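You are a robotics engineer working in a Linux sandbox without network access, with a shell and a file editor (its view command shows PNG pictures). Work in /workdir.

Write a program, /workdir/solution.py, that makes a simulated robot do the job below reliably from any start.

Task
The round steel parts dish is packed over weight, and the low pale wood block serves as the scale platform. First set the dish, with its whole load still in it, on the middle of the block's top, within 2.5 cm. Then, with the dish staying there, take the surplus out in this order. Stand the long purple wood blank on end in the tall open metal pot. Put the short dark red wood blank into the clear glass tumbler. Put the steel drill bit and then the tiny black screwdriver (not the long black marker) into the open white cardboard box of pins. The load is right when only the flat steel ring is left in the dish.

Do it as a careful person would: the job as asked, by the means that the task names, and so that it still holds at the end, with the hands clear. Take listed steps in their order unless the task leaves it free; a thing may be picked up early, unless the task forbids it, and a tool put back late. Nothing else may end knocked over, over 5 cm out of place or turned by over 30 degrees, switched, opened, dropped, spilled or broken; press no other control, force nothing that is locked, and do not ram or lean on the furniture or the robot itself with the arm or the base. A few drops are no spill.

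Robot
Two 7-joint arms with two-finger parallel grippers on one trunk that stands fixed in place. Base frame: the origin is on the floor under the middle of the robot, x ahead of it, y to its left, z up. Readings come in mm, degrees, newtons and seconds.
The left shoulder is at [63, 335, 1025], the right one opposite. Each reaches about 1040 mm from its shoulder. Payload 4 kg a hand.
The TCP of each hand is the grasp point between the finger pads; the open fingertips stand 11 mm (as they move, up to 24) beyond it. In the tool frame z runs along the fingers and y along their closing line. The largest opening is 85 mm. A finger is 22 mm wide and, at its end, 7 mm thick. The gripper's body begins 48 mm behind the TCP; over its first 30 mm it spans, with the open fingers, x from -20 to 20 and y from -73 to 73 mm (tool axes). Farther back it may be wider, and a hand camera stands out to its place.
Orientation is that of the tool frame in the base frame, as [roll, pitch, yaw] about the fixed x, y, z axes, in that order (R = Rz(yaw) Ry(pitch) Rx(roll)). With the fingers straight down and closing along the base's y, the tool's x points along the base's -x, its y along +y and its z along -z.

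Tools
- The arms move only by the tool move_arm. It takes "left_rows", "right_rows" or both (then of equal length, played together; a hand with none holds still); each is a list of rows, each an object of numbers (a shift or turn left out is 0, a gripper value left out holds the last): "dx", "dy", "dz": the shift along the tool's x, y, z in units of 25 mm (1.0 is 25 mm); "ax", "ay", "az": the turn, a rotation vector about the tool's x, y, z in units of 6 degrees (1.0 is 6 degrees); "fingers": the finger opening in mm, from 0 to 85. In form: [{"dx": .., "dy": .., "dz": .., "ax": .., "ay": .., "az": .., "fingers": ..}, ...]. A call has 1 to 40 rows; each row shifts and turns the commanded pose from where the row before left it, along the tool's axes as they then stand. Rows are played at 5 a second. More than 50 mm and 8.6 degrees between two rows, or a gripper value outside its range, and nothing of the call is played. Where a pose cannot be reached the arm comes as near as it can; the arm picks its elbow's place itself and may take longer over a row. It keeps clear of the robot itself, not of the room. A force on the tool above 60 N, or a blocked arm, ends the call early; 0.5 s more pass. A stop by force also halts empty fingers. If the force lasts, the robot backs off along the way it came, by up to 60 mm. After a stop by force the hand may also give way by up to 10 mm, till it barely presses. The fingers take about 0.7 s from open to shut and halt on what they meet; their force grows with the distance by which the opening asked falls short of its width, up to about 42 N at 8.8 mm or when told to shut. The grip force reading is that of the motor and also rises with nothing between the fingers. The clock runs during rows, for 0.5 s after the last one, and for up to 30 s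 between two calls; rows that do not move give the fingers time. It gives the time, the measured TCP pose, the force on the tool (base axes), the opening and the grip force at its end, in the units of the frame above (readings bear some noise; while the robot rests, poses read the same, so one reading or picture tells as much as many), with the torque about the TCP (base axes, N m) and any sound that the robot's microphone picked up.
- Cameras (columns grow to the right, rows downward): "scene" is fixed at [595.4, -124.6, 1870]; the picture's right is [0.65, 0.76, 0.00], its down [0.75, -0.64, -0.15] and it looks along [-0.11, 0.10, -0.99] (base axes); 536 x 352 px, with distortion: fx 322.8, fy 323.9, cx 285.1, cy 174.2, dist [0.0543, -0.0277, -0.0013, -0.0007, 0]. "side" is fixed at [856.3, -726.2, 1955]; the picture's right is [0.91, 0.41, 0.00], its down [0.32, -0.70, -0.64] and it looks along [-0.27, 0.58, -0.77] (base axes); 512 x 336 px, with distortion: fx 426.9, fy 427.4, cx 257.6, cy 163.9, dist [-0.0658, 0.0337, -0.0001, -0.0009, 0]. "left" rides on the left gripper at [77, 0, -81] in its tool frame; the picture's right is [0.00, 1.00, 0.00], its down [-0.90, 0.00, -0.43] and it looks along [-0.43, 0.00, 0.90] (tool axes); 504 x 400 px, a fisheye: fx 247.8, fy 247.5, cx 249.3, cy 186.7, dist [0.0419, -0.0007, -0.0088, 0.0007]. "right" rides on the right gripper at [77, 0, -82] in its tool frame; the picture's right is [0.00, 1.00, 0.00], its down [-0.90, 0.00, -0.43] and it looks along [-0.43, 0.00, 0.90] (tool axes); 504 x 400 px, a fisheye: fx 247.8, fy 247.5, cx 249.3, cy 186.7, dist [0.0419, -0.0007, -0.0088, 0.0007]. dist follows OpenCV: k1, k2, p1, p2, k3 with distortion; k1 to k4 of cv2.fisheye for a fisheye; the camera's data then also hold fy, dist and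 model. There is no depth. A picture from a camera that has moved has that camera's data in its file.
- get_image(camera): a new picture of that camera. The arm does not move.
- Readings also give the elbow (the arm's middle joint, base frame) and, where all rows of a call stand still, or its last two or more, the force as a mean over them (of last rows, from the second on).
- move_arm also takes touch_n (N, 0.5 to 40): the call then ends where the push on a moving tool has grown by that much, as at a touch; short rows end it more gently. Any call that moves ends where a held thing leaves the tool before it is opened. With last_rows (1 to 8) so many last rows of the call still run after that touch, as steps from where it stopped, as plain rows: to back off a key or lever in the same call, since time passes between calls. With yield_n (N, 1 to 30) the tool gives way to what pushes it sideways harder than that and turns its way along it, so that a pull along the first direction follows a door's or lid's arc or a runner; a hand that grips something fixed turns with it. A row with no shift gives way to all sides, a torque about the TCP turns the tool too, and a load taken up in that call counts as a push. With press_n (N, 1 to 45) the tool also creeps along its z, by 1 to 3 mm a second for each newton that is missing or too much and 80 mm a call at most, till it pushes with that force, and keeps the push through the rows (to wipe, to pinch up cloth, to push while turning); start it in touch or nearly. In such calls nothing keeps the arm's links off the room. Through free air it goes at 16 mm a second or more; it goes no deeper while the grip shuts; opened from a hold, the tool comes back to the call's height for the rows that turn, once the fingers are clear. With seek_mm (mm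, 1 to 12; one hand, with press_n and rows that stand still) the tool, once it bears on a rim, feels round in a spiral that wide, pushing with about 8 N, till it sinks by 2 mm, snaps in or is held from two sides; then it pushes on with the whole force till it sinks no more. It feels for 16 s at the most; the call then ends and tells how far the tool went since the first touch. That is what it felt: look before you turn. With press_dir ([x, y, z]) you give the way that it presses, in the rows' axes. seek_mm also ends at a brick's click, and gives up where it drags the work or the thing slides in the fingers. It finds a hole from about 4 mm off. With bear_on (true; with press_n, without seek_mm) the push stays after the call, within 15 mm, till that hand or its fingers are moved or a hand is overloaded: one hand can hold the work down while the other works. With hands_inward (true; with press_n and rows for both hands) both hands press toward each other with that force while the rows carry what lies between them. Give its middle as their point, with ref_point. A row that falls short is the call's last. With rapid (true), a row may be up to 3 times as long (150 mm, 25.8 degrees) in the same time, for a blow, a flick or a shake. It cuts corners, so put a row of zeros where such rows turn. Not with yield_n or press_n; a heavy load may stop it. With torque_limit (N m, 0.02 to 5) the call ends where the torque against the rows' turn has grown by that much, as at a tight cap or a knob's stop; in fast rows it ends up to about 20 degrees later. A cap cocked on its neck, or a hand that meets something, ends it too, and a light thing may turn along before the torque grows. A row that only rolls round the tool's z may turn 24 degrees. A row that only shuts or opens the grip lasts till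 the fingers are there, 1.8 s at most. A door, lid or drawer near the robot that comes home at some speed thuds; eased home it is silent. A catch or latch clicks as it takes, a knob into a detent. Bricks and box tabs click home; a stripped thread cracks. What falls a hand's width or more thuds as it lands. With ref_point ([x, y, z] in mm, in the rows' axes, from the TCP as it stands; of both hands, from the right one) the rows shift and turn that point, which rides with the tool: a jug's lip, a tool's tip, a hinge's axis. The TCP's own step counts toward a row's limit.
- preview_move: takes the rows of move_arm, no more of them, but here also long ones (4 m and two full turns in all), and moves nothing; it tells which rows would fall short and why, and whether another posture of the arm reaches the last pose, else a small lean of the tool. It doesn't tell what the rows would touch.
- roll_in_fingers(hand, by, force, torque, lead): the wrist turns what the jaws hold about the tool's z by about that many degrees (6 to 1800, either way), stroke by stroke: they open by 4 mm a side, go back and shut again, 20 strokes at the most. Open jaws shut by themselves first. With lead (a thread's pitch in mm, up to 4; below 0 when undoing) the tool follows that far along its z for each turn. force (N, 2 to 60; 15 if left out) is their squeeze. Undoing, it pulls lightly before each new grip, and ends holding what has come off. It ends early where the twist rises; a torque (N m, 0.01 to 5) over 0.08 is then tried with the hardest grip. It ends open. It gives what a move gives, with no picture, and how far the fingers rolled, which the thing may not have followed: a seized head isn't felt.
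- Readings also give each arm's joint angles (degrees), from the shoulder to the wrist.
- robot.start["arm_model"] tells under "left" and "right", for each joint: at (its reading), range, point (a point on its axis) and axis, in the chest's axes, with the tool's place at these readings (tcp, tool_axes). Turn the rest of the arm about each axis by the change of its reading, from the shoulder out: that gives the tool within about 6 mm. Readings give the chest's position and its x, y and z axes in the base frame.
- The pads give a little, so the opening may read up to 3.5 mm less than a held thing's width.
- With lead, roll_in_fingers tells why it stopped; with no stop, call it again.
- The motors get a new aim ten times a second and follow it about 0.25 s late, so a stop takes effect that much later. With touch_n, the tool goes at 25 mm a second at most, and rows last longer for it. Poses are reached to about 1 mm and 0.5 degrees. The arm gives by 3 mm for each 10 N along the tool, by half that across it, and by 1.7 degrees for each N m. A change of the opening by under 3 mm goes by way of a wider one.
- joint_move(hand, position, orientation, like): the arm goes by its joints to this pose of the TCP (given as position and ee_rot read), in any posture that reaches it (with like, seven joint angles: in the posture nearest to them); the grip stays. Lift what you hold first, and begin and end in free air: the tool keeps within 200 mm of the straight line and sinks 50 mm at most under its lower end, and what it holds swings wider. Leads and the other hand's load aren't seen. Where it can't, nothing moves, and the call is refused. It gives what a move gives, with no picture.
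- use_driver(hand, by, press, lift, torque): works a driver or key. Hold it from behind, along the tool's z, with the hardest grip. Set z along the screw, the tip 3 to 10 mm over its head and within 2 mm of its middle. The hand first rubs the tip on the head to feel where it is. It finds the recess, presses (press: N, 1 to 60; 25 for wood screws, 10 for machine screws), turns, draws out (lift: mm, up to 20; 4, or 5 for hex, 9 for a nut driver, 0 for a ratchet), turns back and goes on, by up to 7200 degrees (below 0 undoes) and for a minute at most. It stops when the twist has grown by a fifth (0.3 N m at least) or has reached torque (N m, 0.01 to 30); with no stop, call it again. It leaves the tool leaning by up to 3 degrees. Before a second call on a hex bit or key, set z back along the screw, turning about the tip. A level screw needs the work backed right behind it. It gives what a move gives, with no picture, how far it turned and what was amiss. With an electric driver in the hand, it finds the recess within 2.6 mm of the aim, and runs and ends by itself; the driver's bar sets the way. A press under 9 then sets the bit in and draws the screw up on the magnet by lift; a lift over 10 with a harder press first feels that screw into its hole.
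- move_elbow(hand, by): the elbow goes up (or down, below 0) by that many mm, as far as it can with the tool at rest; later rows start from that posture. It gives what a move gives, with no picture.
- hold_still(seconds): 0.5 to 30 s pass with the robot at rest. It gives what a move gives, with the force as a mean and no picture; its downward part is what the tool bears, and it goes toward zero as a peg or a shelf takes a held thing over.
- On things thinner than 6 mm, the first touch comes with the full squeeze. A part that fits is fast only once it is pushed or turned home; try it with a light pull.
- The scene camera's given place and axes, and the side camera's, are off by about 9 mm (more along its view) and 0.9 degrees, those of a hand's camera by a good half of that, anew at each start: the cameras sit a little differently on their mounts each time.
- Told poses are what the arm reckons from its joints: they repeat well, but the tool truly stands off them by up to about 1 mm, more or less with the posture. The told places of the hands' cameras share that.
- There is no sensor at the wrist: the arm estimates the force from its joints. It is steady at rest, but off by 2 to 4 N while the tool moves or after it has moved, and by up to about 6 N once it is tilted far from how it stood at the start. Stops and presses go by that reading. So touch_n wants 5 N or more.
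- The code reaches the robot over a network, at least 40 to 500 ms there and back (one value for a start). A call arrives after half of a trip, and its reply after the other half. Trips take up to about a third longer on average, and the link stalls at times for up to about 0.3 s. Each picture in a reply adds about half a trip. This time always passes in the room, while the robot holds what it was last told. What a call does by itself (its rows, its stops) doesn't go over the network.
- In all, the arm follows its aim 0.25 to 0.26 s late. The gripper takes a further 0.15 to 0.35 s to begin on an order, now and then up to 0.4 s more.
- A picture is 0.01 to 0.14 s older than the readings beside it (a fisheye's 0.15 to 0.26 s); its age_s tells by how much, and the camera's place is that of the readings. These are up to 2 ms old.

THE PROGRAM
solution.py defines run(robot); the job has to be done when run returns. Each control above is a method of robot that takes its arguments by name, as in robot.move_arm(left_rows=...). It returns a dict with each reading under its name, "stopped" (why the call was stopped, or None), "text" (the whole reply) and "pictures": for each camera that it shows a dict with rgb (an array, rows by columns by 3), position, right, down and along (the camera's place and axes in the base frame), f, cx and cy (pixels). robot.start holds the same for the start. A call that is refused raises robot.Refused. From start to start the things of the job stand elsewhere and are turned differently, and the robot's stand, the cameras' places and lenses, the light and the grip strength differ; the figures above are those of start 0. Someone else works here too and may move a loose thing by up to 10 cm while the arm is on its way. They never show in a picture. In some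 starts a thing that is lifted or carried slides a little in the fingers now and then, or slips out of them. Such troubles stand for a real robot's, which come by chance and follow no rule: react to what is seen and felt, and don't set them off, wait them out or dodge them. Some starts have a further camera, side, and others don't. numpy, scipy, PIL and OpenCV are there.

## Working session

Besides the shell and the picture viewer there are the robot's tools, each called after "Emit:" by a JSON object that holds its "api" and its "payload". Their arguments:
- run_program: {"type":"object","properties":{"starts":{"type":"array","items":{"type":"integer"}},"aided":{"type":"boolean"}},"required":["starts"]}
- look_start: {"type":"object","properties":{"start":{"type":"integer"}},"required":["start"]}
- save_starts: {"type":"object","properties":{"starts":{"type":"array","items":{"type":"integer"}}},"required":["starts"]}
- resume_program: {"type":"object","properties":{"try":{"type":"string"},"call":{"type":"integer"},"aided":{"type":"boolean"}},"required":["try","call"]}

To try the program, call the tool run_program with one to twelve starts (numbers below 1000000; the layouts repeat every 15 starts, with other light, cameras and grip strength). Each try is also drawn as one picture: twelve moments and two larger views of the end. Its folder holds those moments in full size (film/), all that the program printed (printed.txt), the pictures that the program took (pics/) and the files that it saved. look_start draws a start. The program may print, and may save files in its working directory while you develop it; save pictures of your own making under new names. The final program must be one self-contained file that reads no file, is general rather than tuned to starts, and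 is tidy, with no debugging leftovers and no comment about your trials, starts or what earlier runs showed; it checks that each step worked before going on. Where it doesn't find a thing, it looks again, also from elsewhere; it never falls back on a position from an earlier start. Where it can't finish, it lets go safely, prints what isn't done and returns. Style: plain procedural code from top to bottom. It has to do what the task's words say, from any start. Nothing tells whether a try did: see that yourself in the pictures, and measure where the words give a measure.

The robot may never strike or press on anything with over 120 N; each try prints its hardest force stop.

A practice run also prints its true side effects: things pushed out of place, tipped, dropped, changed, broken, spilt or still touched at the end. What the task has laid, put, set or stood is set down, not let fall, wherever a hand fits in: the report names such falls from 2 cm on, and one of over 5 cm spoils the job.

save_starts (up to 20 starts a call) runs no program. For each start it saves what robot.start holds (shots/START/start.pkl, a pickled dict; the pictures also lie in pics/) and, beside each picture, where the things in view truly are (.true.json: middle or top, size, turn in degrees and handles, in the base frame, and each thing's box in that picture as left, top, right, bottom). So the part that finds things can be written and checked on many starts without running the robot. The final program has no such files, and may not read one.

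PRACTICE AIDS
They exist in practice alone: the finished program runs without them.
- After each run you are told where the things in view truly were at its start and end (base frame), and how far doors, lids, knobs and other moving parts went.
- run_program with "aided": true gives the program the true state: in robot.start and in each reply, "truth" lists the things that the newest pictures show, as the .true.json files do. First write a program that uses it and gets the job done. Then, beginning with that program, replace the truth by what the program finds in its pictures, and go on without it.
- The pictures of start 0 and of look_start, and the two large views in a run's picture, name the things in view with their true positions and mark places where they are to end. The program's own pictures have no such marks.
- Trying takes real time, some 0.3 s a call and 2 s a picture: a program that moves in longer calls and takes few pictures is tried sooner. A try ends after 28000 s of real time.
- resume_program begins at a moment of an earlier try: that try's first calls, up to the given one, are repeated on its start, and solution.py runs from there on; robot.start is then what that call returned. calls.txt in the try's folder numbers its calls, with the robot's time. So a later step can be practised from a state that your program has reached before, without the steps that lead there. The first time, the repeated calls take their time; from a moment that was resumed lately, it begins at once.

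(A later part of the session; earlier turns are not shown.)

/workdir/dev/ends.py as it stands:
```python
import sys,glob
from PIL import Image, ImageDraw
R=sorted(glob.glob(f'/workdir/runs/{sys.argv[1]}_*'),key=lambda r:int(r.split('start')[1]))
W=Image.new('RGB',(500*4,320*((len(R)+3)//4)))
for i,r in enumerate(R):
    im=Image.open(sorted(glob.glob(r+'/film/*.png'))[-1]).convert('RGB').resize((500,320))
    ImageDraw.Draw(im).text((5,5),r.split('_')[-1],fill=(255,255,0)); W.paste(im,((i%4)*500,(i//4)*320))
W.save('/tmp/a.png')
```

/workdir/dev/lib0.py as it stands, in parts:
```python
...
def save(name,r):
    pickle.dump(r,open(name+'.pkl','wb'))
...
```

View /tmp/a.png

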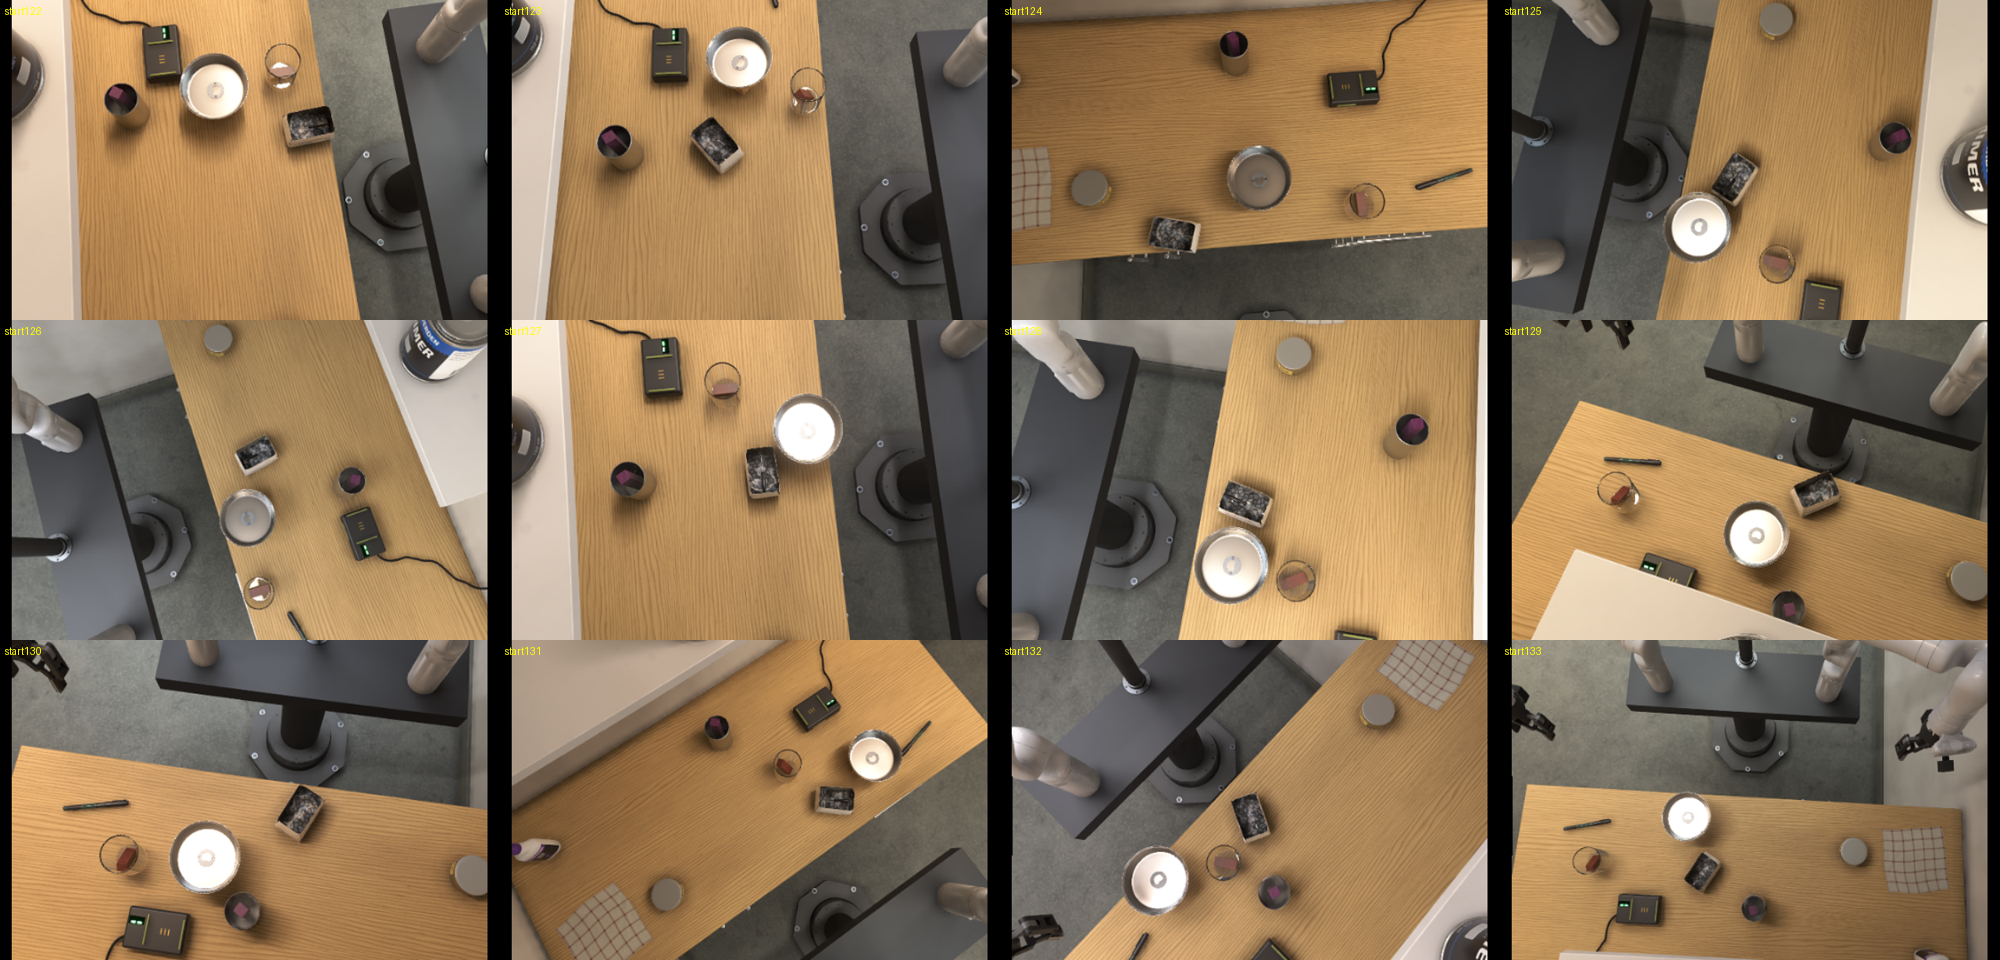

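Emit:
{"api": "run_program", "payload": {"starts": [134,135,136,137,138,139,140,141,142,143,144,145]}}

```text
start 134: the program ran to its end; ended at 318 s after 202 calls; force stops 0; side effects: none; picture: runs/028_start134/film.png
truly, at the start (base frame, mm): steel parts dish middle [612.0, 170.0, 921.0], turned -90.0 degrees; low wood block middle [662.0, -244.0, 922.0], turned -100.0 degrees; purple wood blank middle [612.0, 169.0, 936.0], turned -90.0 degrees; tin pot middle [745.0, -4.0, 950.0], turned 106.0 degrees; red hardwood blank middle [642.0, 177.0, 924.0], turned -91.0 degrees; tumbler middle [480.0, -264.0, 946.0], turned -90.0 degrees; 20 mm Forstner bit middle [606.0, 148.0, 922.0], turned -109.0 degrees; box of panel pins middle [608.0, 7.0, 926.0], turned 133.0 degrees; mini screwdriver middle [612.0, 207.0, 918.0], turned -87.0 degrees; opener plate middle [612.0, 170.0, 915.0], turned -91.0 degrees; wax tin lid middle [582.0, 400.0, 931.0], turned -90.0 degrees; black marker cap middle [532.0, -424.0, 907.0], turned -167.0 degrees
truly, at the end (base frame, mm): steel parts dish middle [662.0, -245.0, 966.0], turned -94.0 degrees; low wood block middle [662.0, -244.0, 922.0], turned -100.0 degrees; purple wood blank middle [747.0, -2.0, 967.0], turned 59.0 degrees; tin pot middle [745.0, -4.0, 950.0], turned 106.0 degrees; red hardwood blank middle [478.0, -263.0, 922.0], turned 174.0 degrees; tumbler middle [479.0, -263.0, 946.0], turned -91.0 degrees; 20 mm Forstner bit middle [613.0, 2.0, 911.0], turned -123.0 degrees; box of panel pins middle [608.0, 7.0, 926.0], turned 133.0 degrees; mini screwdriver middle [609.0, 6.0, 922.0], turned -137.0 degrees; black marker middle [546.0, -482.0, 906.0], turned -167.0 degrees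; wax tin lid middle [582.0, 400.0, 931.0], turned -90.0 degrees; black marker cap middle [532.0, -424.0, 907.0], turned -167.0 degrees; wax tin middle [582.0, 400.0, 916.0], turned -90.0 degrees; cotton rag middle [595.0, 608.0, 901.0], its own corners [[482.0, 697.0, 901.0], [504.0, 501.0, 901.0], [701.0, 522.0, 901.0], [680.0, 718.0, 901.0]], 100% lying open; opener plate middle [660.0, -245.0, 960.0], turned -95.0 degrees
truly, parts that move: top tool unit drawer slides from 0 (shut) to 475 (open) mm: 0 at the start, 0 to 0 on the way, 0 at the end
Done: only the ring is left in the dish on the block.

start 135: the program ran to its end; ended at 307 s after 202 calls; force stops 0; side effects: none; picture: runs/028_start135/film.png
truly, at the start (base frame, mm): steel parts dish middle [662.0, 170.0, 921.0], turned -90.0 degrees; low wood block middle [526.0, -184.0, 922.0], turned 122.0 degrees; purple wood blank middle [662.0, 169.0, 936.0], turned -90.0 degrees; tin pot middle [666.0, -72.0, 950.0], turned 108.0 degrees; red hardwood blank middle [692.0, 177.0, 924.0], turned -91.0 degrees; tumbler middle [538.0, -325.0, 946.0], turned 100.0 degrees; 20 mm Forstner bit middle [656.0, 148.0, 922.0], turned -109.0 degrees; box of panel pins middle [508.0, 47.0, 926.0], turned -102.0 degrees; mini screwdriver middle [662.0, 207.0, 918.0], turned -87.0 degrees
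truly, at the end (base frame, mm): steel parts dish middle [527.0, -184.0, 966.0], turned -87.0 degrees; low wood block middle [526.0, -184.0, 922.0], turned 122.0 degrees; purple wood blank middle [665.0, -72.0, 967.0], turned -68.0 degrees; tin pot middle [666.0, -72.0, 950.0], turned 108.0 degrees; red hardwood blank middle [537.0, -324.0, 922.0], turned 1.0 degrees; tumbler middle [538.0, -325.0, 946.0], turned 100.0 degrees; 20 mm Forstner bit middle [510.0, 53.0, 911.0], turned 0.0 degrees; box of panel pins middle [508.0, 47.0, 926.0], turned -102.0 degrees; mini screwdriver middle [509.0, 46.0, 923.0], turned -11.0 degrees; black marker middle [596.0, -482.0, 906.0], turned -167.0 degrees; black marker cap middle [582.0, -424.0, 907.0], turned -167.0 degrees; wax tin lid middle [632.0, 400.0, 931.0], turned -90.0 degrees; wax tin middle [632.0, 400.0, 916.0], turned -90.0 degrees; cotton rag middle [645.0, 608.0, 901.0], its own corners [[532.0, 697.0, 901.0], [554.0, 501.0, 901.0], [751.0, 522.0, 901.0], [729.0, 718.0, 901.0]], 100% lying open; opener plate middle [524.0, -184.0, 960.0], turned -89.0 degrees
truly, parts that move: right finish cupboard door turns from 0 (shut) to 108 (open) degrees: 0 at the start, 0 to 0 on the way, 0 at the end; top tool unit drawer slides from 0 (shut) to 475 (open) mm: 0 at the start, 0 to 0 on the way, 0 at the end
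Done: only the ring is left in the dish on the block.

start 136: the program ran to its end; ended at 308 s after 204 calls; force stops 0; side effects: none; picture: runs/028_start136/film.png
truly, at the start (base frame, mm): steel parts dish middle [612.0, 170.0, 921.0], turned -90.0 degrees; low wood block middle [646.0, -51.0, 922.0], turned 99.0 degrees; purple wood blank middle [612.0, 169.0, 936.0], turned -90.0 degrees; tin pot middle [829.0, 223.0, 950.0], turned 80.0 degrees; red hardwood blank middle [642.0, 177.0, 924.0], turned -91.0 degrees; tumbler middle [583.0, -301.0, 946.0], turned -175.0 degrees; 20 mm Forstner bit middle [606.0, 148.0, 922.0], turned -109.0 degrees; box of panel pins middle [463.0, 202.0, 926.0], turned -77.0 degrees; mini screwdriver middle [612.0, 207.0, 918.0], turned -87.0 degrees; opener plate middle [612.0, 170.0, 915.0], turned -91.0 degrees; wax tin lid middle [582.0, 400.0, 931.0], turned -90.0 degrees; wax tin middle [582.0, 400.0, 916.0], turned -90.0 degrees
truly, at the end (base frame, mm): steel parts dish middle [645.0, -52.0, 966.0], turned -86.0 degrees; low wood block middle [646.0, -51.0, 922.0], turned 99.0 degrees; purple wood blank middle [831.0, 226.0, 967.0], turned 50.0 degrees; tin pot middle [829.0, 223.0, 950.0], turned 80.0 degrees; red hardwood blank middle [592.0, -301.0, 941.0], turned 0.0 degrees; tumbler middle [583.0, -301.0, 946.0], turned -175.0 degrees; 20 mm Forstner bit middle [465.0, 205.0, 911.0], turned -154.0 degrees; box of panel pins middle [463.0, 202.0, 926.0], turned -77.0 degrees; mini screwdriver middle [464.0, 205.0, 922.0], turned -166.0 degrees; black marker middle [546.0, -482.0, 906.0], turned -167.0 degrees; wax tin lid middle [582.0, 400.0, 931.0], turned -90.0 degrees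; black marker cap middle [532.0, -424.0, 907.0], turned -167.0 degrees; wax tin middle [582.0, 400.0, 916.0], turned -90.0 degrees; cotton rag middle [595.0, 608.0, 901.0], its own corners [[482.0, 697.0, 901.0], [504.0, 501.0, 901.0], [701.0, 522.0, 901.0], [679.0, 718.0, 901.0]], 100% lying open
truly, parts that move: right finish cupboard door turns from 0 (shut) to 108 (open) degrees: 0 at the start, 0 to 0 on the way, 0 at the end; top tool unit drawer slides from 0 (shut) to 475 (open) mm: 0 at the start, 0 to 0 on the way, 0 at the end
Done: only the ring is left in the dish on the block.

start 137: the program ran to its end; ended at 351 s after 202 calls; force stops 0; side effects: none; picture: runs/028_start137/film.png
truly, at the start (base frame, mm): steel parts dish middle [612.0, 120.0, 921.0], turned -90.0 degrees; low wood block middle [674.0, -199.0, 922.0], turned 174.0 degrees; purple wood blank middle [612.0, 119.0, 936.0], turned -90.0 degrees; tin pot middle [873.0, -188.0, 950.0], turned 22.0 degrees; red hardwood blank middle [642.0, 127.0, 924.0], turned -91.0 degrees; tumbler middle [517.0, -235.0, 946.0], turned -103.0 degrees; 20 mm Forstner bit middle [606.0, 98.0, 922.0], turned -109.0 degrees; box of panel pins middle [472.0, -101.0, 926.0], turned 4.0 degrees; mini screwdriver middle [612.0, 157.0, 918.0], turned -87.0 degrees; opener plate middle [612.0, 120.0, 915.0], turned -91.0 degrees; wax tin lid middle [582.0, 350.0, 931.0], turned -90.0 degrees; wax tin middle [582.0, 350.0, 916.0], turned -90.0 degrees
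truly, at the end (base frame, mm): steel parts dish middle [674.0, -199.0, 966.0], turned -92.0 degrees; low wood block middle [674.0, -199.0, 922.0], turned 175.0 degrees; purple wood blank middle [873.0, -187.0, 967.0], turned 104.0 degrees; tin pot middle [873.0, -188.0, 950.0], turned 22.0 degrees; red hardwood blank middle [518.0, -236.0, 922.0], turned -5.0 degrees; tumbler middle [518.0, -235.0, 946.0], turned -102.0 degrees; 20 mm Forstner bit middle [469.0, -100.0, 911.0], turned -72.0 degrees; box of panel pins middle [472.0, -101.0, 926.0], turned 4.0 degrees; mini screwdriver middle [467.0, -74.0, 908.0], turned -87.0 degrees; black marker cap middle [532.0, -474.0, 907.0], turned -167.0 degrees; black marker middle [546.0, -532.0, 906.0], turned -167.0 degrees; wax tin lid middle [582.0, 350.0, 931.0], turned -90.0 degrees; cotton rag middle [595.0, 558.0, 901.0], its own corners [[482.0, 647.0, 901.0], [504.0, 451.0, 901.0], [701.0, 472.0, 901.0], [680.0, 668.0, 901.0]], 100% lying open; wax tin middle [582.0, 350.0, 916.0], turned -90.0 degrees; opener plate middle [674.0, -199.0, 960.0], turned -93.0 degrees
Done: only the ring is left in the dish on the block.

start 138: the program ran to its end; ended at 341 s after 214 calls; force stops 0; side effects: none; picture: runs/028_start138/film.png
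truly, at the start (base frame, mm): steel parts dish middle [662.0, 120.0, 921.0], turned -90.0 degrees; low wood block middle [672.0, -270.0, 922.0], turned 139.0 degrees; purple wood blank middle [662.0, 119.0, 936.0], turned -90.0 degrees; tin pot middle [938.0, -80.0, 950.0], turned 67.0 degrees; red hardwood blank middle [692.0, 127.0, 924.0], turned -91.0 degrees; tumbler middle [521.0, -194.0, 946.0], turned 8.0 degrees; 20 mm Forstner bit middle [656.0, 98.0, 922.0], turned -109.0 degrees; box of panel pins middle [732.0, -90.0, 926.0], turned -51.0 degrees; mini screwdriver middle [662.0, 157.0, 918.0], turned -87.0 degrees; opener plate middle [662.0, 120.0, 915.0], turned -91.0 degrees; wax tin lid middle [632.0, 350.0, 931.0], turned -90.0 degrees; wax tin middle [632.0, 350.0, 916.0], turned -90.0 degrees
truly, at the end (base frame, mm): steel parts dish middle [672.0, -271.0, 966.0], turned -86.0 degrees; low wood block middle [671.0, -270.0, 922.0], turned 139.0 degrees; purple wood blank middle [939.0, -79.0, 967.0], turned 41.0 degrees; tin pot middle [938.0, -80.0, 950.0], turned 67.0 degrees; red hardwood blank middle [522.0, -194.0, 922.0], turned -66.0 degrees; tumbler middle [521.0, -194.0, 946.0], turned 8.0 degrees; 20 mm Forstner bit middle [742.0, -81.0, 911.0], turned 62.0 degrees; box of panel pins middle [733.0, -90.0, 926.0], turned -51.0 degrees; mini screwdriver middle [709.0, -106.0, 908.0], turned -140.0 degrees; black marker cap middle [582.0, -474.0, 907.0], turned -167.0 degrees; black marker middle [596.0, -533.0, 906.0], turned -167.0 degrees; wax tin lid middle [632.0, 350.0, 931.0], turned -90.0 degrees; cotton rag middle [645.0, 558.0, 901.0], its own corners [[532.0, 647.0, 901.0], [554.0, 451.0, 901.0], [751.0, 472.0, 901.0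], [730.0, 668.0, 901.0]], 100% lying open; wax tin middle [632.0, 350.0, 916.0], turned -90.0 degrees; opener plate middle [672.0, -270.0, 960.0], turned -87.0 degrees
truly, parts that move: top tool unit drawer slides from 0 (shut) to 475 (open) mm: 0 at the start, 0 to 0 on the way, 0 at the end
Done: only the ring is left in the dish on the block.

start 139: the program ran to its end; ended at 339 s after 204 calls; force stops 0; side effects: none; picture: runs/028_start139/film.png
truly, at the start (base frame, mm): steel parts dish middle [662.0, 170.0, 921.0], turned -90.0 degrees; low wood block middle [616.0, -8.0, 922.0], turned 158.0 degrees; purple wood blank middle [662.0, 169.0, 936.0], turned -90.0 degrees; tin pot middle [943.0, 31.0, 950.0], turned -147.0 degrees; red hardwood blank middle [692.0, 177.0, 924.0], turned -91.0 degrees; tumbler middle [543.0, -249.0, 946.0], turned -124.0 degrees; 20 mm Forstner bit middle [656.0, 148.0, 922.0], turned -109.0 degrees; box of panel pins middle [509.0, 202.0, 926.0], turned 77.0 degrees; mini screwdriver middle [662.0, 207.0, 918.0], turned -87.0 degrees
truly, at the end (base frame, mm): steel parts dish middle [615.0, -8.0, 966.0], turned -86.0 degrees; low wood block middle [616.0, -8.0, 922.0], turned 158.0 degrees; purple wood blank middle [944.0, 33.0, 967.0], turned -172.0 degrees; tin pot middle [943.0, 31.0, 950.0], turned -147.0 degrees; red hardwood blank middle [547.0, -249.0, 938.0], turned 1.0 degrees; tumbler middle [543.0, -249.0, 946.0], turned -124.0 degrees; 20 mm Forstner bit middle [506.0, 200.0, 911.0], turned 0.0 degrees; box of panel pins middle [509.0, 202.0, 926.0], turned 77.0 degrees; mini screwdriver middle [508.0, 207.0, 921.0], turned 166.0 degrees; black marker middle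 [596.0, -483.0, 906.0], turned -167.0 degrees; black marker cap middle [582.0, -424.0, 907.0], turned -167.0 degrees; wax tin lid middle [632.0, 400.0, 931.0], turned -90.0 degrees; wax tin middle [632.0, 400.0, 916.0], turned -90.0 degrees; cotton rag middle [645.0, 608.0, 901.0], its own corners [[532.0, 697.0, 901.0], [554.0, 501.0, 901.0], [751.0, 522.0, 901.0], [730.0, 718.0, 901.0]], 100% lying open
truly, parts that move: right finish cupboard door turns from 0 (shut) to 108 (open) degrees: 0 at the start, 0 to 0 on the way, 0 at the end; top tool unit drawer slides from 0 (shut) to 475 (open) mm: 0 at the start, 0 to 0 on the way, 0 at the end
Done: only the ring is left in the dish on the block.

start 140: the program ran to its end; ended at 307 s after 202 calls; force stops 0; side effects: none; picture: runs/028_start140/film.png
truly, at the start (base frame, mm): steel parts dish middle [612.0, 120.0, 921.0], turned -90.0 degrees; low wood block middle [491.0, -180.0, 922.0], turned 89.0 degrees; purple wood blank middle [612.0, 119.0, 936.0], turned -90.0 degrees; tin pot middle [896.0, 82.0, 950.0], turned -166.0 degrees; red hardwood blank middle [642.0, 127.0, 924.0], turned -91.0 degrees; tumbler middle [677.0, -228.0, 946.0], turned 2.0 degrees; 20 mm Forstner bit middle [606.0, 98.0, 922.0], turned -109.0 degrees; box of panel pins middle [549.0, -59.0, 926.0], turned 67.0 degrees; mini screwdriver middle [612.0, 157.0, 918.0], turned -87.0 degrees; opener plate middle [612.0, 120.0, 915.0], turned -91.0 degrees; wax tin lid middle [582.0, 350.0, 931.0], turned -90.0 degrees; wax tin middle [582.0, 350.0, 916.0], turned -90.0 degrees
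truly, at the end (base frame, mm): steel parts dish middle [492.0, -182.0, 966.0], turned -92.0 degrees; low wood block middle [491.0, -180.0, 922.0], turned 89.0 degrees; purple wood blank middle [899.0, 81.0, 967.0], turned -8.0 degrees; tin pot middle [896.0, 82.0, 950.0], turned -166.0 degrees; red hardwood blank middle [676.0, -230.0, 922.0], turned -1.0 degrees; tumbler middle [677.0, -228.0, 946.0], turned 2.0 degrees; 20 mm Forstner bit middle [549.0, -54.0, 911.0], turned -11.0 degrees; box of panel pins middle [549.0, -59.0, 926.0], turned 67.0 degrees; mini screwdriver middle [547.0, -58.0, 922.0], turned -23.0 degrees; black marker cap middle [532.0, -474.0, 907.0], turned -167.0 degrees; black marker middle [546.0, -532.0, 906.0], turned -167.0 degrees; wax tin lid middle [582.0, 350.0, 931.0], turned -90.0 degrees; cotton rag middle [595.0, 558.0, 901.0], its own corners [[482.0, 647.0, 901.0], [504.0, 451.0, 901.0], [701.0, 472.0, 901.0], [680.0, 668.0, 901.0]], 100% lying open; wax tin middle [582.0, 350.0, 916.0], turned -90.0 degrees; opener plate middle [492.0, -182.0, 960.0], turned -93.0 degrees
truly, parts that move: top tool unit drawer slides from 0 (shut) to 475 (open) mm: 0 at the start, 0 to 0 on the way, 0 at the end
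Done: only the ring is left in the dish on the block.

start 141: the program ran to its end; ended at 290 s after 204 calls; force stops 0; side effects: none; picture: runs/028_start141/film.png
truly, at the start (base frame, mm): steel parts dish middle [662.0, 170.0, 921.0], turned -90.0 degrees; low wood block middle [551.0, -130.0, 922.0], turned 126.0 degrees; purple wood blank middle [662.0, 169.0, 936.0], turned -90.0 degrees; tin pot middle [845.0, -130.0, 950.0], turned 117.0 degrees; red hardwood blank middle [692.0, 177.0, 924.0], turned -91.0 degrees; tumbler middle [518.0, -318.0, 946.0], turned -161.0 degrees; 20 mm Forstner bit middle [656.0, 148.0, 922.0], turned -109.0 degrees; box of panel pins middle [629.0, 33.0, 926.0], turned 10.0 degrees; mini screwdriver middle [662.0, 207.0, 918.0], turned -87.0 degrees
truly, at the end (base frame, mm): steel parts dish middle [549.0, -132.0, 966.0], turned -87.0 degrees; low wood block middle [551.0, -130.0, 922.0], turned 126.0 degrees; purple wood blank middle [846.0, -131.0, 967.0], turned -33.0 degrees; tin pot middle [845.0, -130.0, 950.0], turned 117.0 degrees; red hardwood blank middle [518.0, -319.0, 922.0], turned 177.0 degrees; tumbler middle [518.0, -318.0, 946.0], turned -161.0 degrees; 20 mm Forstner bit middle [636.0, 36.0, 911.0], turned -66.0 degrees; box of panel pins middle [629.0, 33.0, 926.0], turned 10.0 degrees; mini screwdriver middle [635.0, 5.0, 908.0], turned -81.0 degrees; black marker middle [596.0, -483.0, 906.0], turned -167.0 degrees; black marker cap middle [582.0, -424.0, 907.0], turned -167.0 degrees; wax tin lid middle [632.0, 400.0, 931.0], turned -90.0 degrees; wax tin middle [632.0, 400.0, 916.0], turned -90.0 degrees; cotton rag middle [645.0, 608.0, 901.0], its own corners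 [[532.0, 697.0, 901.0], [554.0, 501.0, 901.0], [751.0, 522.0, 901.0], [730.0, 718.0, 901.0]], 100% lying open
truly, parts that move: top tool unit drawer slides from 0 (shut) to 475 (open) mm: 0 at the start, 0 to 0 on the way, 0 at the end
Done: only the ring is left in the dish on the block.

start 142: the program ran to its end; ended at 406 s after 204 calls; force stops 0; side effects: none; picture: runs/028_start142/film.png
truly, at the start (base frame, mm): steel parts dish middle [662.0, 170.0, 921.0], turned -90.0 degrees; low wood block middle [526.0, -83.0, 922.0], turned 114.0 degrees; purple wood blank middle [662.0, 169.0, 936.0], turned -90.0 degrees; tin pot middle [914.0, -12.0, 950.0], turned 90.0 degrees; red hardwood blank middle [692.0, 177.0, 924.0], turned -91.0 degrees; tumbler middle [699.0, -202.0, 946.0], turned 159.0 degrees; 20 mm Forstner bit middle [656.0, 148.0, 922.0], turned -109.0 degrees; box of panel pins middle [633.0, -8.0, 926.0], turned 92.0 degrees; mini screwdriver middle [662.0, 207.0, 918.0], turned -87.0 degrees; opener plate middle [662.0, 170.0, 915.0], turned -91.0 degrees
truly, at the end (base frame, mm): steel parts dish middle [525.0, -84.0, 966.0], turned -86.0 degrees; low wood block middle [526.0, -83.0, 922.0], turned 114.0 degrees; purple wood blank middle [915.0, -11.0, 967.0], turned 52.0 degrees; tin pot middle [914.0, -12.0, 950.0], turned 90.0 degrees; red hardwood blank middle [698.0, -203.0, 922.0], turned 0.0 degrees; tumbler middle [699.0, -202.0, 946.0], turned 159.0 degrees; 20 mm Forstner bit middle [631.0, -13.0, 911.0], turned -164.0 degrees; box of panel pins middle [633.0, -8.0, 926.0], turned 92.0 degrees; mini screwdriver middle [631.0, -8.0, 922.0], turned -177.0 degrees; black marker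 middle [596.0, -483.0, 906.0], turned -167.0 degrees; black marker cap middle [582.0, -424.0, 907.0], turned -167.0 degrees; wax tin lid middle [632.0, 400.0, 931.0], turned -90.0 degrees; wax tin middle [632.0, 400.0, 916.0], turned -90.0 degrees; cotton rag middle [645.0, 608.0, 901.0], its own corners [[532.0, 697.0, 901.0], [554.0, 501.0, 901.0], [751.0, 522.0, 901.0], [730.0, 718.0, 901.0]], 100% lying open
truly, parts that move: top tool unit drawer slides from 0 (shut) to 475 (open) mm: 0 at the start, 0 to 0 on the way, 0 at the end
Done: only the ring is left in the dish on the block.

start 143: the program ran to its end; ended at 333 s after 206 calls; force stops 0; side effects: none; picture: runs/028_start143/film.png
truly, at the start (base frame, mm): steel parts dish middle [662.0, 170.0, 921.0], turned -90.0 degrees; low wood block middle [566.0, -111.0, 922.0], turned -107.0 degrees; purple wood blank middle [662.0, 169.0, 936.0], turned -90.0 degrees; tin pot middle [908.0, 221.0, 950.0], turned -105.0 degrees; red hardwood blank middle [692.0, 177.0, 924.0], turned -91.0 degrees; tumbler middle [699.0, -124.0, 946.0], turned 21.0 degrees; 20 mm Forstner bit middle [656.0, 148.0, 922.0], turned -109.0 degrees; box of panel pins middle [570.0, 25.0, 926.0], turned 167.0 degrees; mini screwdriver middle [662.0, 207.0, 918.0], turned -87.0 degrees; wax tin lid middle [632.0, 400.0, 931.0], turned -90.0 degrees; wax tin middle [632.0, 400.0, 916.0], turned -90.0 degrees; opener plate middle [662.0, 170.0, 915.0], turned -91.0 degrees
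truly, at the end (base frame, mm): steel parts dish middle [564.0, -110.0, 966.0], turned -88.0 degrees; low wood block middle [566.0, -111.0, 922.0], turned -107.0 degrees; purple wood blank middle [911.0, 221.0, 967.0], turned -175.0 degrees; tin pot middle [908.0, 221.0, 950.0], turned -105.0 degrees; red hardwood blank middle [705.0, -119.0, 941.0], turned 32.0 degrees; tumbler middle [699.0, -124.0, 946.0], turned 21.0 degrees; 20 mm Forstner bit middle [575.0, 21.0, 911.0], turned -90.0 degrees; box of panel pins middle [570.0, 25.0, 926.0], turned 167.0 degrees; mini screwdriver middle [572.0, 24.0, 922.0], turned -100.0 degrees; black marker middle [596.0, -482.0, 906.0], turned -167.0 degrees; black marker cap middle [582.0, -424.0, 907.0], turned -167.0 degrees; wax tin lid middle [632.0, 400.0, 931.0], turned -90.0 degrees; wax tin middle [632.0, 400.0, 916.0], turned -90.0 degrees; cotton rag middle [645.0, 608.0, 901.0], its own corners [[532.0, 697.0, 901.0], [554.0, 501.0, 901.0], [751.0, 522.0, 901.0], [729.0, 718.0, 901.0]], 100% lying open
truly, parts that move: right finish cupboard door turns from 0 (shut) to 108 (open) degrees: 0 at the start, 0 to 0 on the way, 0 at the end; top tool unit drawer slides from 0 (shut) to 475 (open) mm: 0 at the start, 0 to 0 on the way, 0 at the end
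Done: only the ring is left in the dish on the block.

start 144: the program ran to its end; ended at 280 s after 202 calls; force stops 0; side effects: none; picture: runs/028_start144/film.png
truly, at the start (base frame, mm): steel parts dish middle [662.0, 170.0, 921.0], turned -90.0 degrees; low wood block middle [692.0, -94.0, 922.0], turned 69.0 degrees; purple wood blank middle [662.0, 169.0, 936.0], turned -90.0 degrees; tin pot middle [821.0, 21.0, 950.0], turned -17.0 degrees; red hardwood blank middle [692.0, 177.0, 924.0], turned -91.0 degrees; tumbler middle [692.0, -444.0, 946.0], turned -17.0 degrees; 20 mm Forstner bit middle [656.0, 148.0, 922.0], turned -109.0 degrees; box of panel pins middle [539.0, 13.0, 926.0], turned 131.0 degrees; mini screwdriver middle [662.0, 207.0, 918.0], turned -87.0 degrees; opener plate middle [662.0, 170.0, 915.0], turned -91.0 degrees
truly, at the end (base frame, mm): steel parts dish middle [691.0, -95.0, 966.0], turned -87.0 degrees; low wood block middle [692.0, -94.0, 922.0], turned 69.0 degrees; purple wood blank middle [824.0, 21.0, 967.0], turned -1.0 degrees; tin pot middle [821.0, 21.0, 950.0], turned -17.0 degrees; red hardwood blank middle [700.0, -443.0, 941.0], turned 1.0 degrees; tumbler middle [692.0, -444.0, 946.0], turned -17.0 degrees; 20 mm Forstner bit middle [534.0, 9.0, 911.0], turned -134.0 degrees; box of panel pins middle [539.0, 13.0, 926.0], turned 131.0 degrees; mini screwdriver middle [559.0, 33.0, 908.0], turned -139.0 degrees; black marker middle [596.0, -483.0, 906.0], turned -167.0 degrees; black marker cap middle [582.0, -424.0, 907.0], turned -167.0 degrees; wax tin lid middle [632.0, 400.0, 931.0], turned -90.0 degrees; wax tin middle [632.0, 400.0, 916.0], turned -90.0 degrees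; cotton rag middle [645.0, 608.0, 901.0], its own corners [[532.0, 697.0, 901.0], [554.0, 501.0, 901.0], [751.0, 522.0, 901.0], [730.0, 718.0, 901.0]], 100% lying open
truly, parts that move: right finish cupboard door turns from 0 (shut) to 108 (open) degrees: 0 at the start, 0 to 0 on the way, 0 at the end; top tool unit drawer slides from 0 (shut) to 475 (open) mm: 0 at the start, 0 to 0 on the way, 0 at the end
Done: only the ring is left in the dish on the block.

start 145: the program ran to its end; ended at 332 s after 202 calls; force stops 0; side effects: none; picture: runs/028_start145/film.png
truly, at the start (base frame, mm): steel parts dish middle [662.0, 170.0, 921.0], turned -90.0 degrees; low wood block middle [681.0, -183.0, 922.0], turned -96.0 degrees; purple wood blank middle [662.0, 169.0, 936.0], turned -90.0 degrees; tin pot middle [778.0, -89.0, 950.0], turned 93.0 degrees; red hardwood blank middle [692.0, 177.0, 924.0], turned -91.0 degrees; tumbler middle [702.0, -363.0, 946.0], turned 147.0 degrees; 20 mm Forstner bit middle [656.0, 148.0, 922.0], turned -109.0 degrees; box of panel pins middle [547.0, 7.0, 926.0], turned 155.0 degrees; mini screwdriver middle [662.0, 207.0, 918.0], turned -87.0 degrees; opener plate middle [662.0, 170.0, 915.0], turned -91.0 degrees
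truly, at the end (base frame, mm): steel parts dish middle [683.0, -183.0, 966.0], turned -86.0 degrees; low wood block middle [681.0, -183.0, 922.0], turned -96.0 degrees; purple wood blank middle [779.0, -88.0, 967.0], turned -121.0 degrees; tin pot middle [778.0, -89.0, 950.0], turned 93.0 degrees; red hardwood blank middle [707.0, -362.0, 939.0], turned 0.0 degrees; tumbler middle [702.0, -363.0, 946.0], turned 147.0 degrees; 20 mm Forstner bit middle [545.0, 6.0, 911.0], turned -105.0 degrees; box of panel pins middle [547.0, 7.0, 926.0], turned 155.0 degrees; mini screwdriver middle [551.0, 11.0, 917.0], turned -99.0 degrees; black marker middle [596.0, -483.0, 906.0], turned -167.0 degrees; black marker cap middle [582.0, -424.0, 907.0], turned -167.0 degrees; wax tin lid middle [632.0, 400.0, 931.0], turned -90.0 degrees; wax tin middle [632.0, 400.0, 916.0], turned -90.0 degrees; cotton rag middle [645.0, 608.0, 901.0], its own corners [[532.0, 697.0, 901.0], [554.0, 501.0, 901.0], [751.0, 522.0, 901.0], [730.0, 718.0, 901.0]], 100% lying open
truly, parts that move: top tool unit drawer slides from 0 (shut) to 475 (open) mm: 0 at the start, 0 to 0 on the way, 0 at the end
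Done: only the ring is left in the dish on the block.
```

```bash
cd /workdir && python3 dev/ends.py 028; for s in 138 143 136; do echo == $s; ls runs/028_start$s/pics/*.png | xargs -n1 basename | sed 's/.png//' | tr '\n' ' '; echo; done; sed -n '150,214p' runs/028_start138/calls.txt | awk '{printf "%s:%s ",$1,$4}'
```

```text
== 138
000_left 000_right 000_scene 000_side 001_scene 007_left 012_left 019_right 024_right 029_right 034_right 040_right 041_scene 047_scene 049_right 054_right 059_right 069_right 074_right 078_right 084_right 085_scene 091_scene 096_right 100_right 110_right 115_right 119_right 124_right 129_right 133_right 138_right 139_scene 144_scene 148_right 152_right 162_right 166_right 170_right 175_right 176_scene 181_scene 185_right 189_right 199_right 203_right 207_right 212_right 213_scene 218_scene 222_right 226_right 235_right 239_right 244_right 
== 143
000_left 000_right 000_scene 000_side 001_scene 007_left 012_left 019_right 024_right 030_right 034_right 041_right 042_scene 048_scene 050_right 055_right 060_right 070_right 075_right 079_right 087_left 088_scene 094_scene 099_left 103_left 113_left 118_left 122_left 130_right 131_scene 136_scene 140_right 145_right 154_right 158_right 163_right 167_right 168_scene 173_scene 177_right 181_right 190_right 194_right 199_right 203_right 204_scene 209_scene 213_right 217_right 226_right 230_right 234_right 
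== 136
000_left 000_right 000_scene 000_side 001_scene 007_left 012_left 019_right 024_right 029_right 033_right 040_right 041_scene 047_scene 049_right 054_right 059_right 069_right 074_right 078_right 084_right 085_scene 091_scene 096_right 100_right 110_right 115_right 119_right 124_right 125_scene 130_scene 134_right 139_right 148_right 152_right 157_right 164_left 165_scene 170_scene 174_left 178_left 187_left 192_left 196_left 200_left 201_scene 206_scene 210_left 214_left 223_left 227_left 232_left 
150:move_arm 151:move_arm 152:move_arm 153:move_arm 154:get_image 155:preview_move 156:move_arm 157:hold_still 158:get_image 159:preview_move 160:move_arm 161:hold_still 162:get_image 163:move_arm 164:move_arm 165:move_arm 166:move_arm 167:preview_move 168:move_arm 169:hold_still 170:get_image 171:preview_move 172:move_arm 173:hold_still 174:get_image 175:preview_move 176:move_arm 177:hold_still 178:get_image 179:preview_move 180:move_arm 181:hold_still 182:get_image 183:get_image 184:move_arm 185:move_arm 186:move_arm 187:move_arm 188:get_image 189:preview_move 190:move_arm 191:hold_still 192:get_image 193:preview_move 194:move_arm 195:hold_still 196:get_image 197:move_arm 198:move_arm 199:move_arm 200:move_arm 201:preview_move 202:move_arm 203:hold_still 204:get_image 205:preview_move 206:move_arm 207:hold_still 208:get_image 209:preview_move 210:move_arm 211:hold_still 212:get_image 213:preview_move 214:move_arm 
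```

View /tmp/a.png

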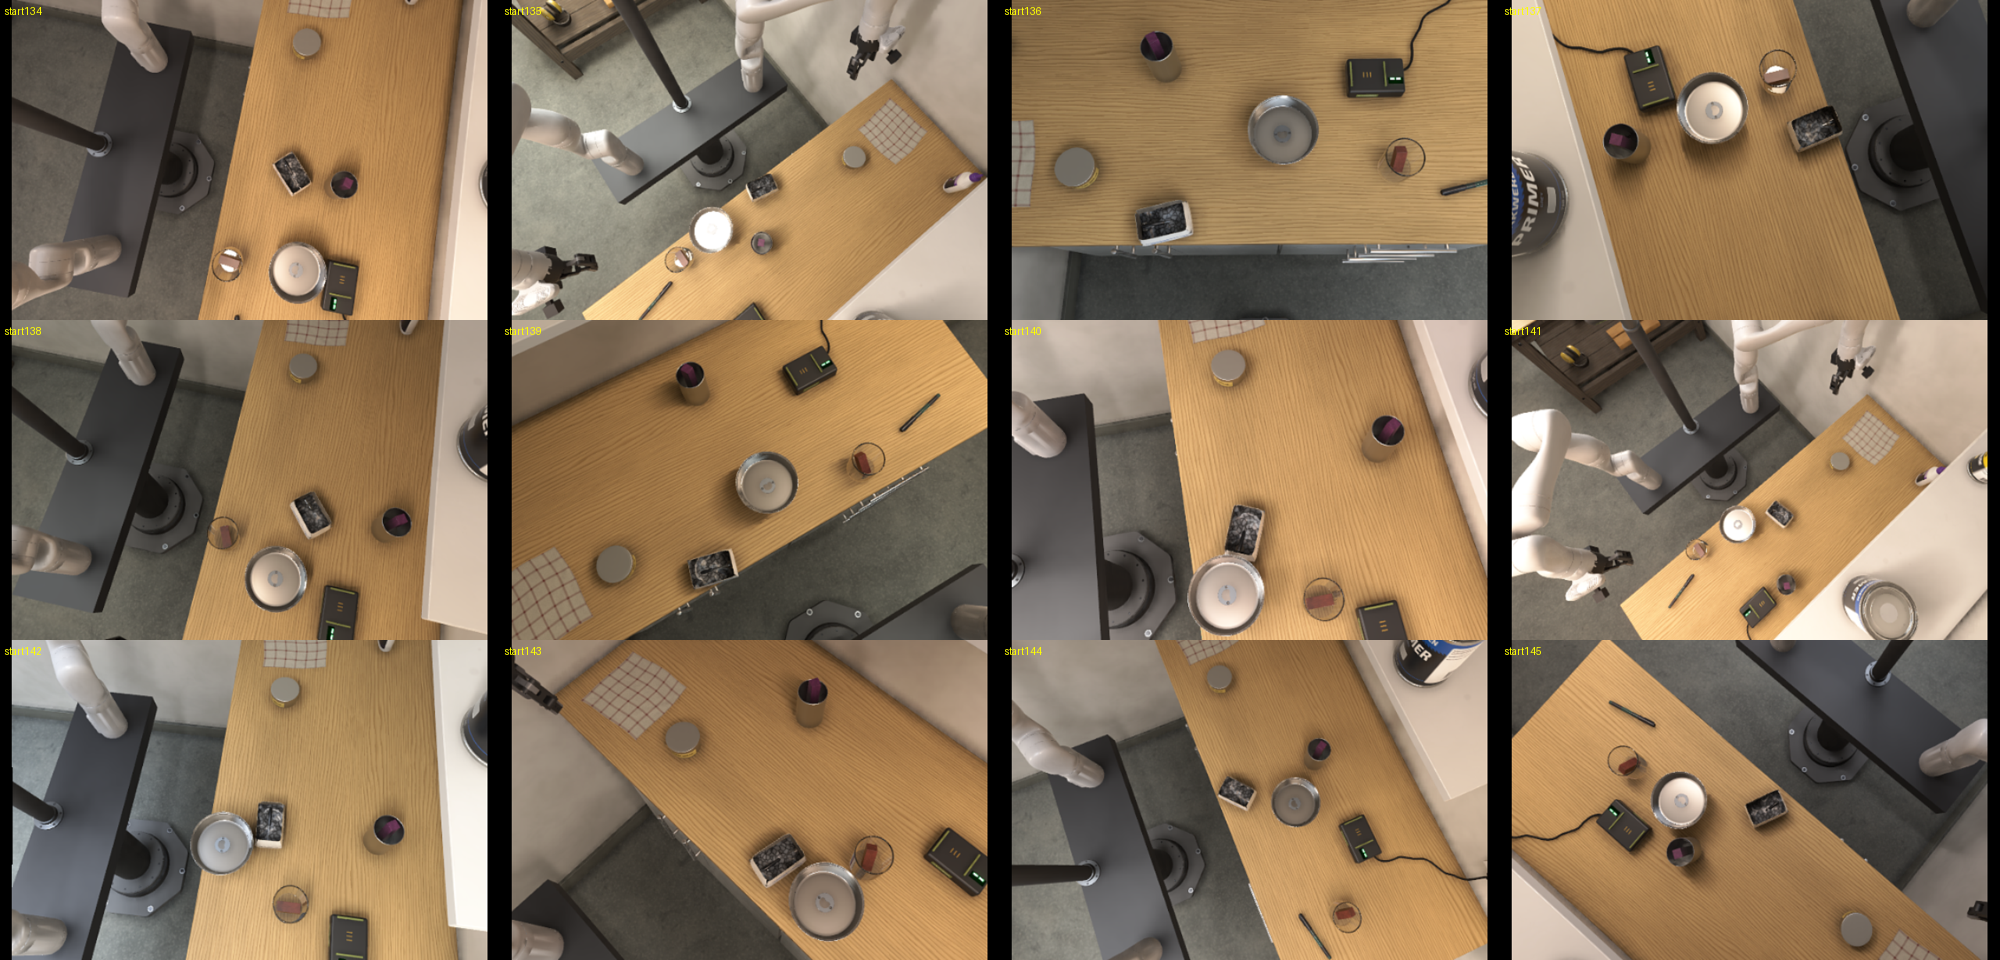

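```bash
cd /workdir && python3 - <<'EOF'
from PIL import Image, ImageDraw
ns=['115_right','119_right','124_right','129_right','133_right','138_right']
W=Image.new('RGB',(504*3,400*2))
for i,n in enumerate(ns):
    im=Image.open(f'runs/028_start138/pics/{n}.png').convert('RGB'); ImageDraw.Draw(im).text((5,5),n,fill=(255,255,0)); W.paste(im,((i%3)*504,(i//3)*400))
W.save('/tmp/a.png')
EOF
sed -n '92,128p' runs/028_start138/calls.txt | awk '{printf "%s:%s:%s ",$1,$2,$4}'
```

```text
92:151.5:move_arm 93:152.8:hold_still 94:153.0:get_image 95:153.3:preview_move 96:155.7:move_arm 97:156.9:hold_still 98:157.1:get_image 99:160.6:preview_move 100:166.1:move_arm 101:167.4:hold_still 102:167.6:get_image 103:168.1:preview_move 104:172.6:move_arm 105:173.8:hold_still 106:174.1:get_image 107:174.4:preview_move 108:176.8:move_arm 109:178.0:hold_still 110:178.2:get_image 111:181.7:preview_move 112:187.4:move_arm 113:188.7:hold_still 114:188.9:get_image 115:189.4:get_image 116:190.8:move_arm 117:193.0:move_arm 118:194.7:move_arm 119:197.1:move_arm 120:197.3:get_image 121:197.7:preview_move 122:201.4:move_arm 123:202.6:hold_still 124:202.8:get_image 125:203.5:preview_move 126:206.0:move_arm 127:207.3:hold_still 128:207.5:get_image 
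```

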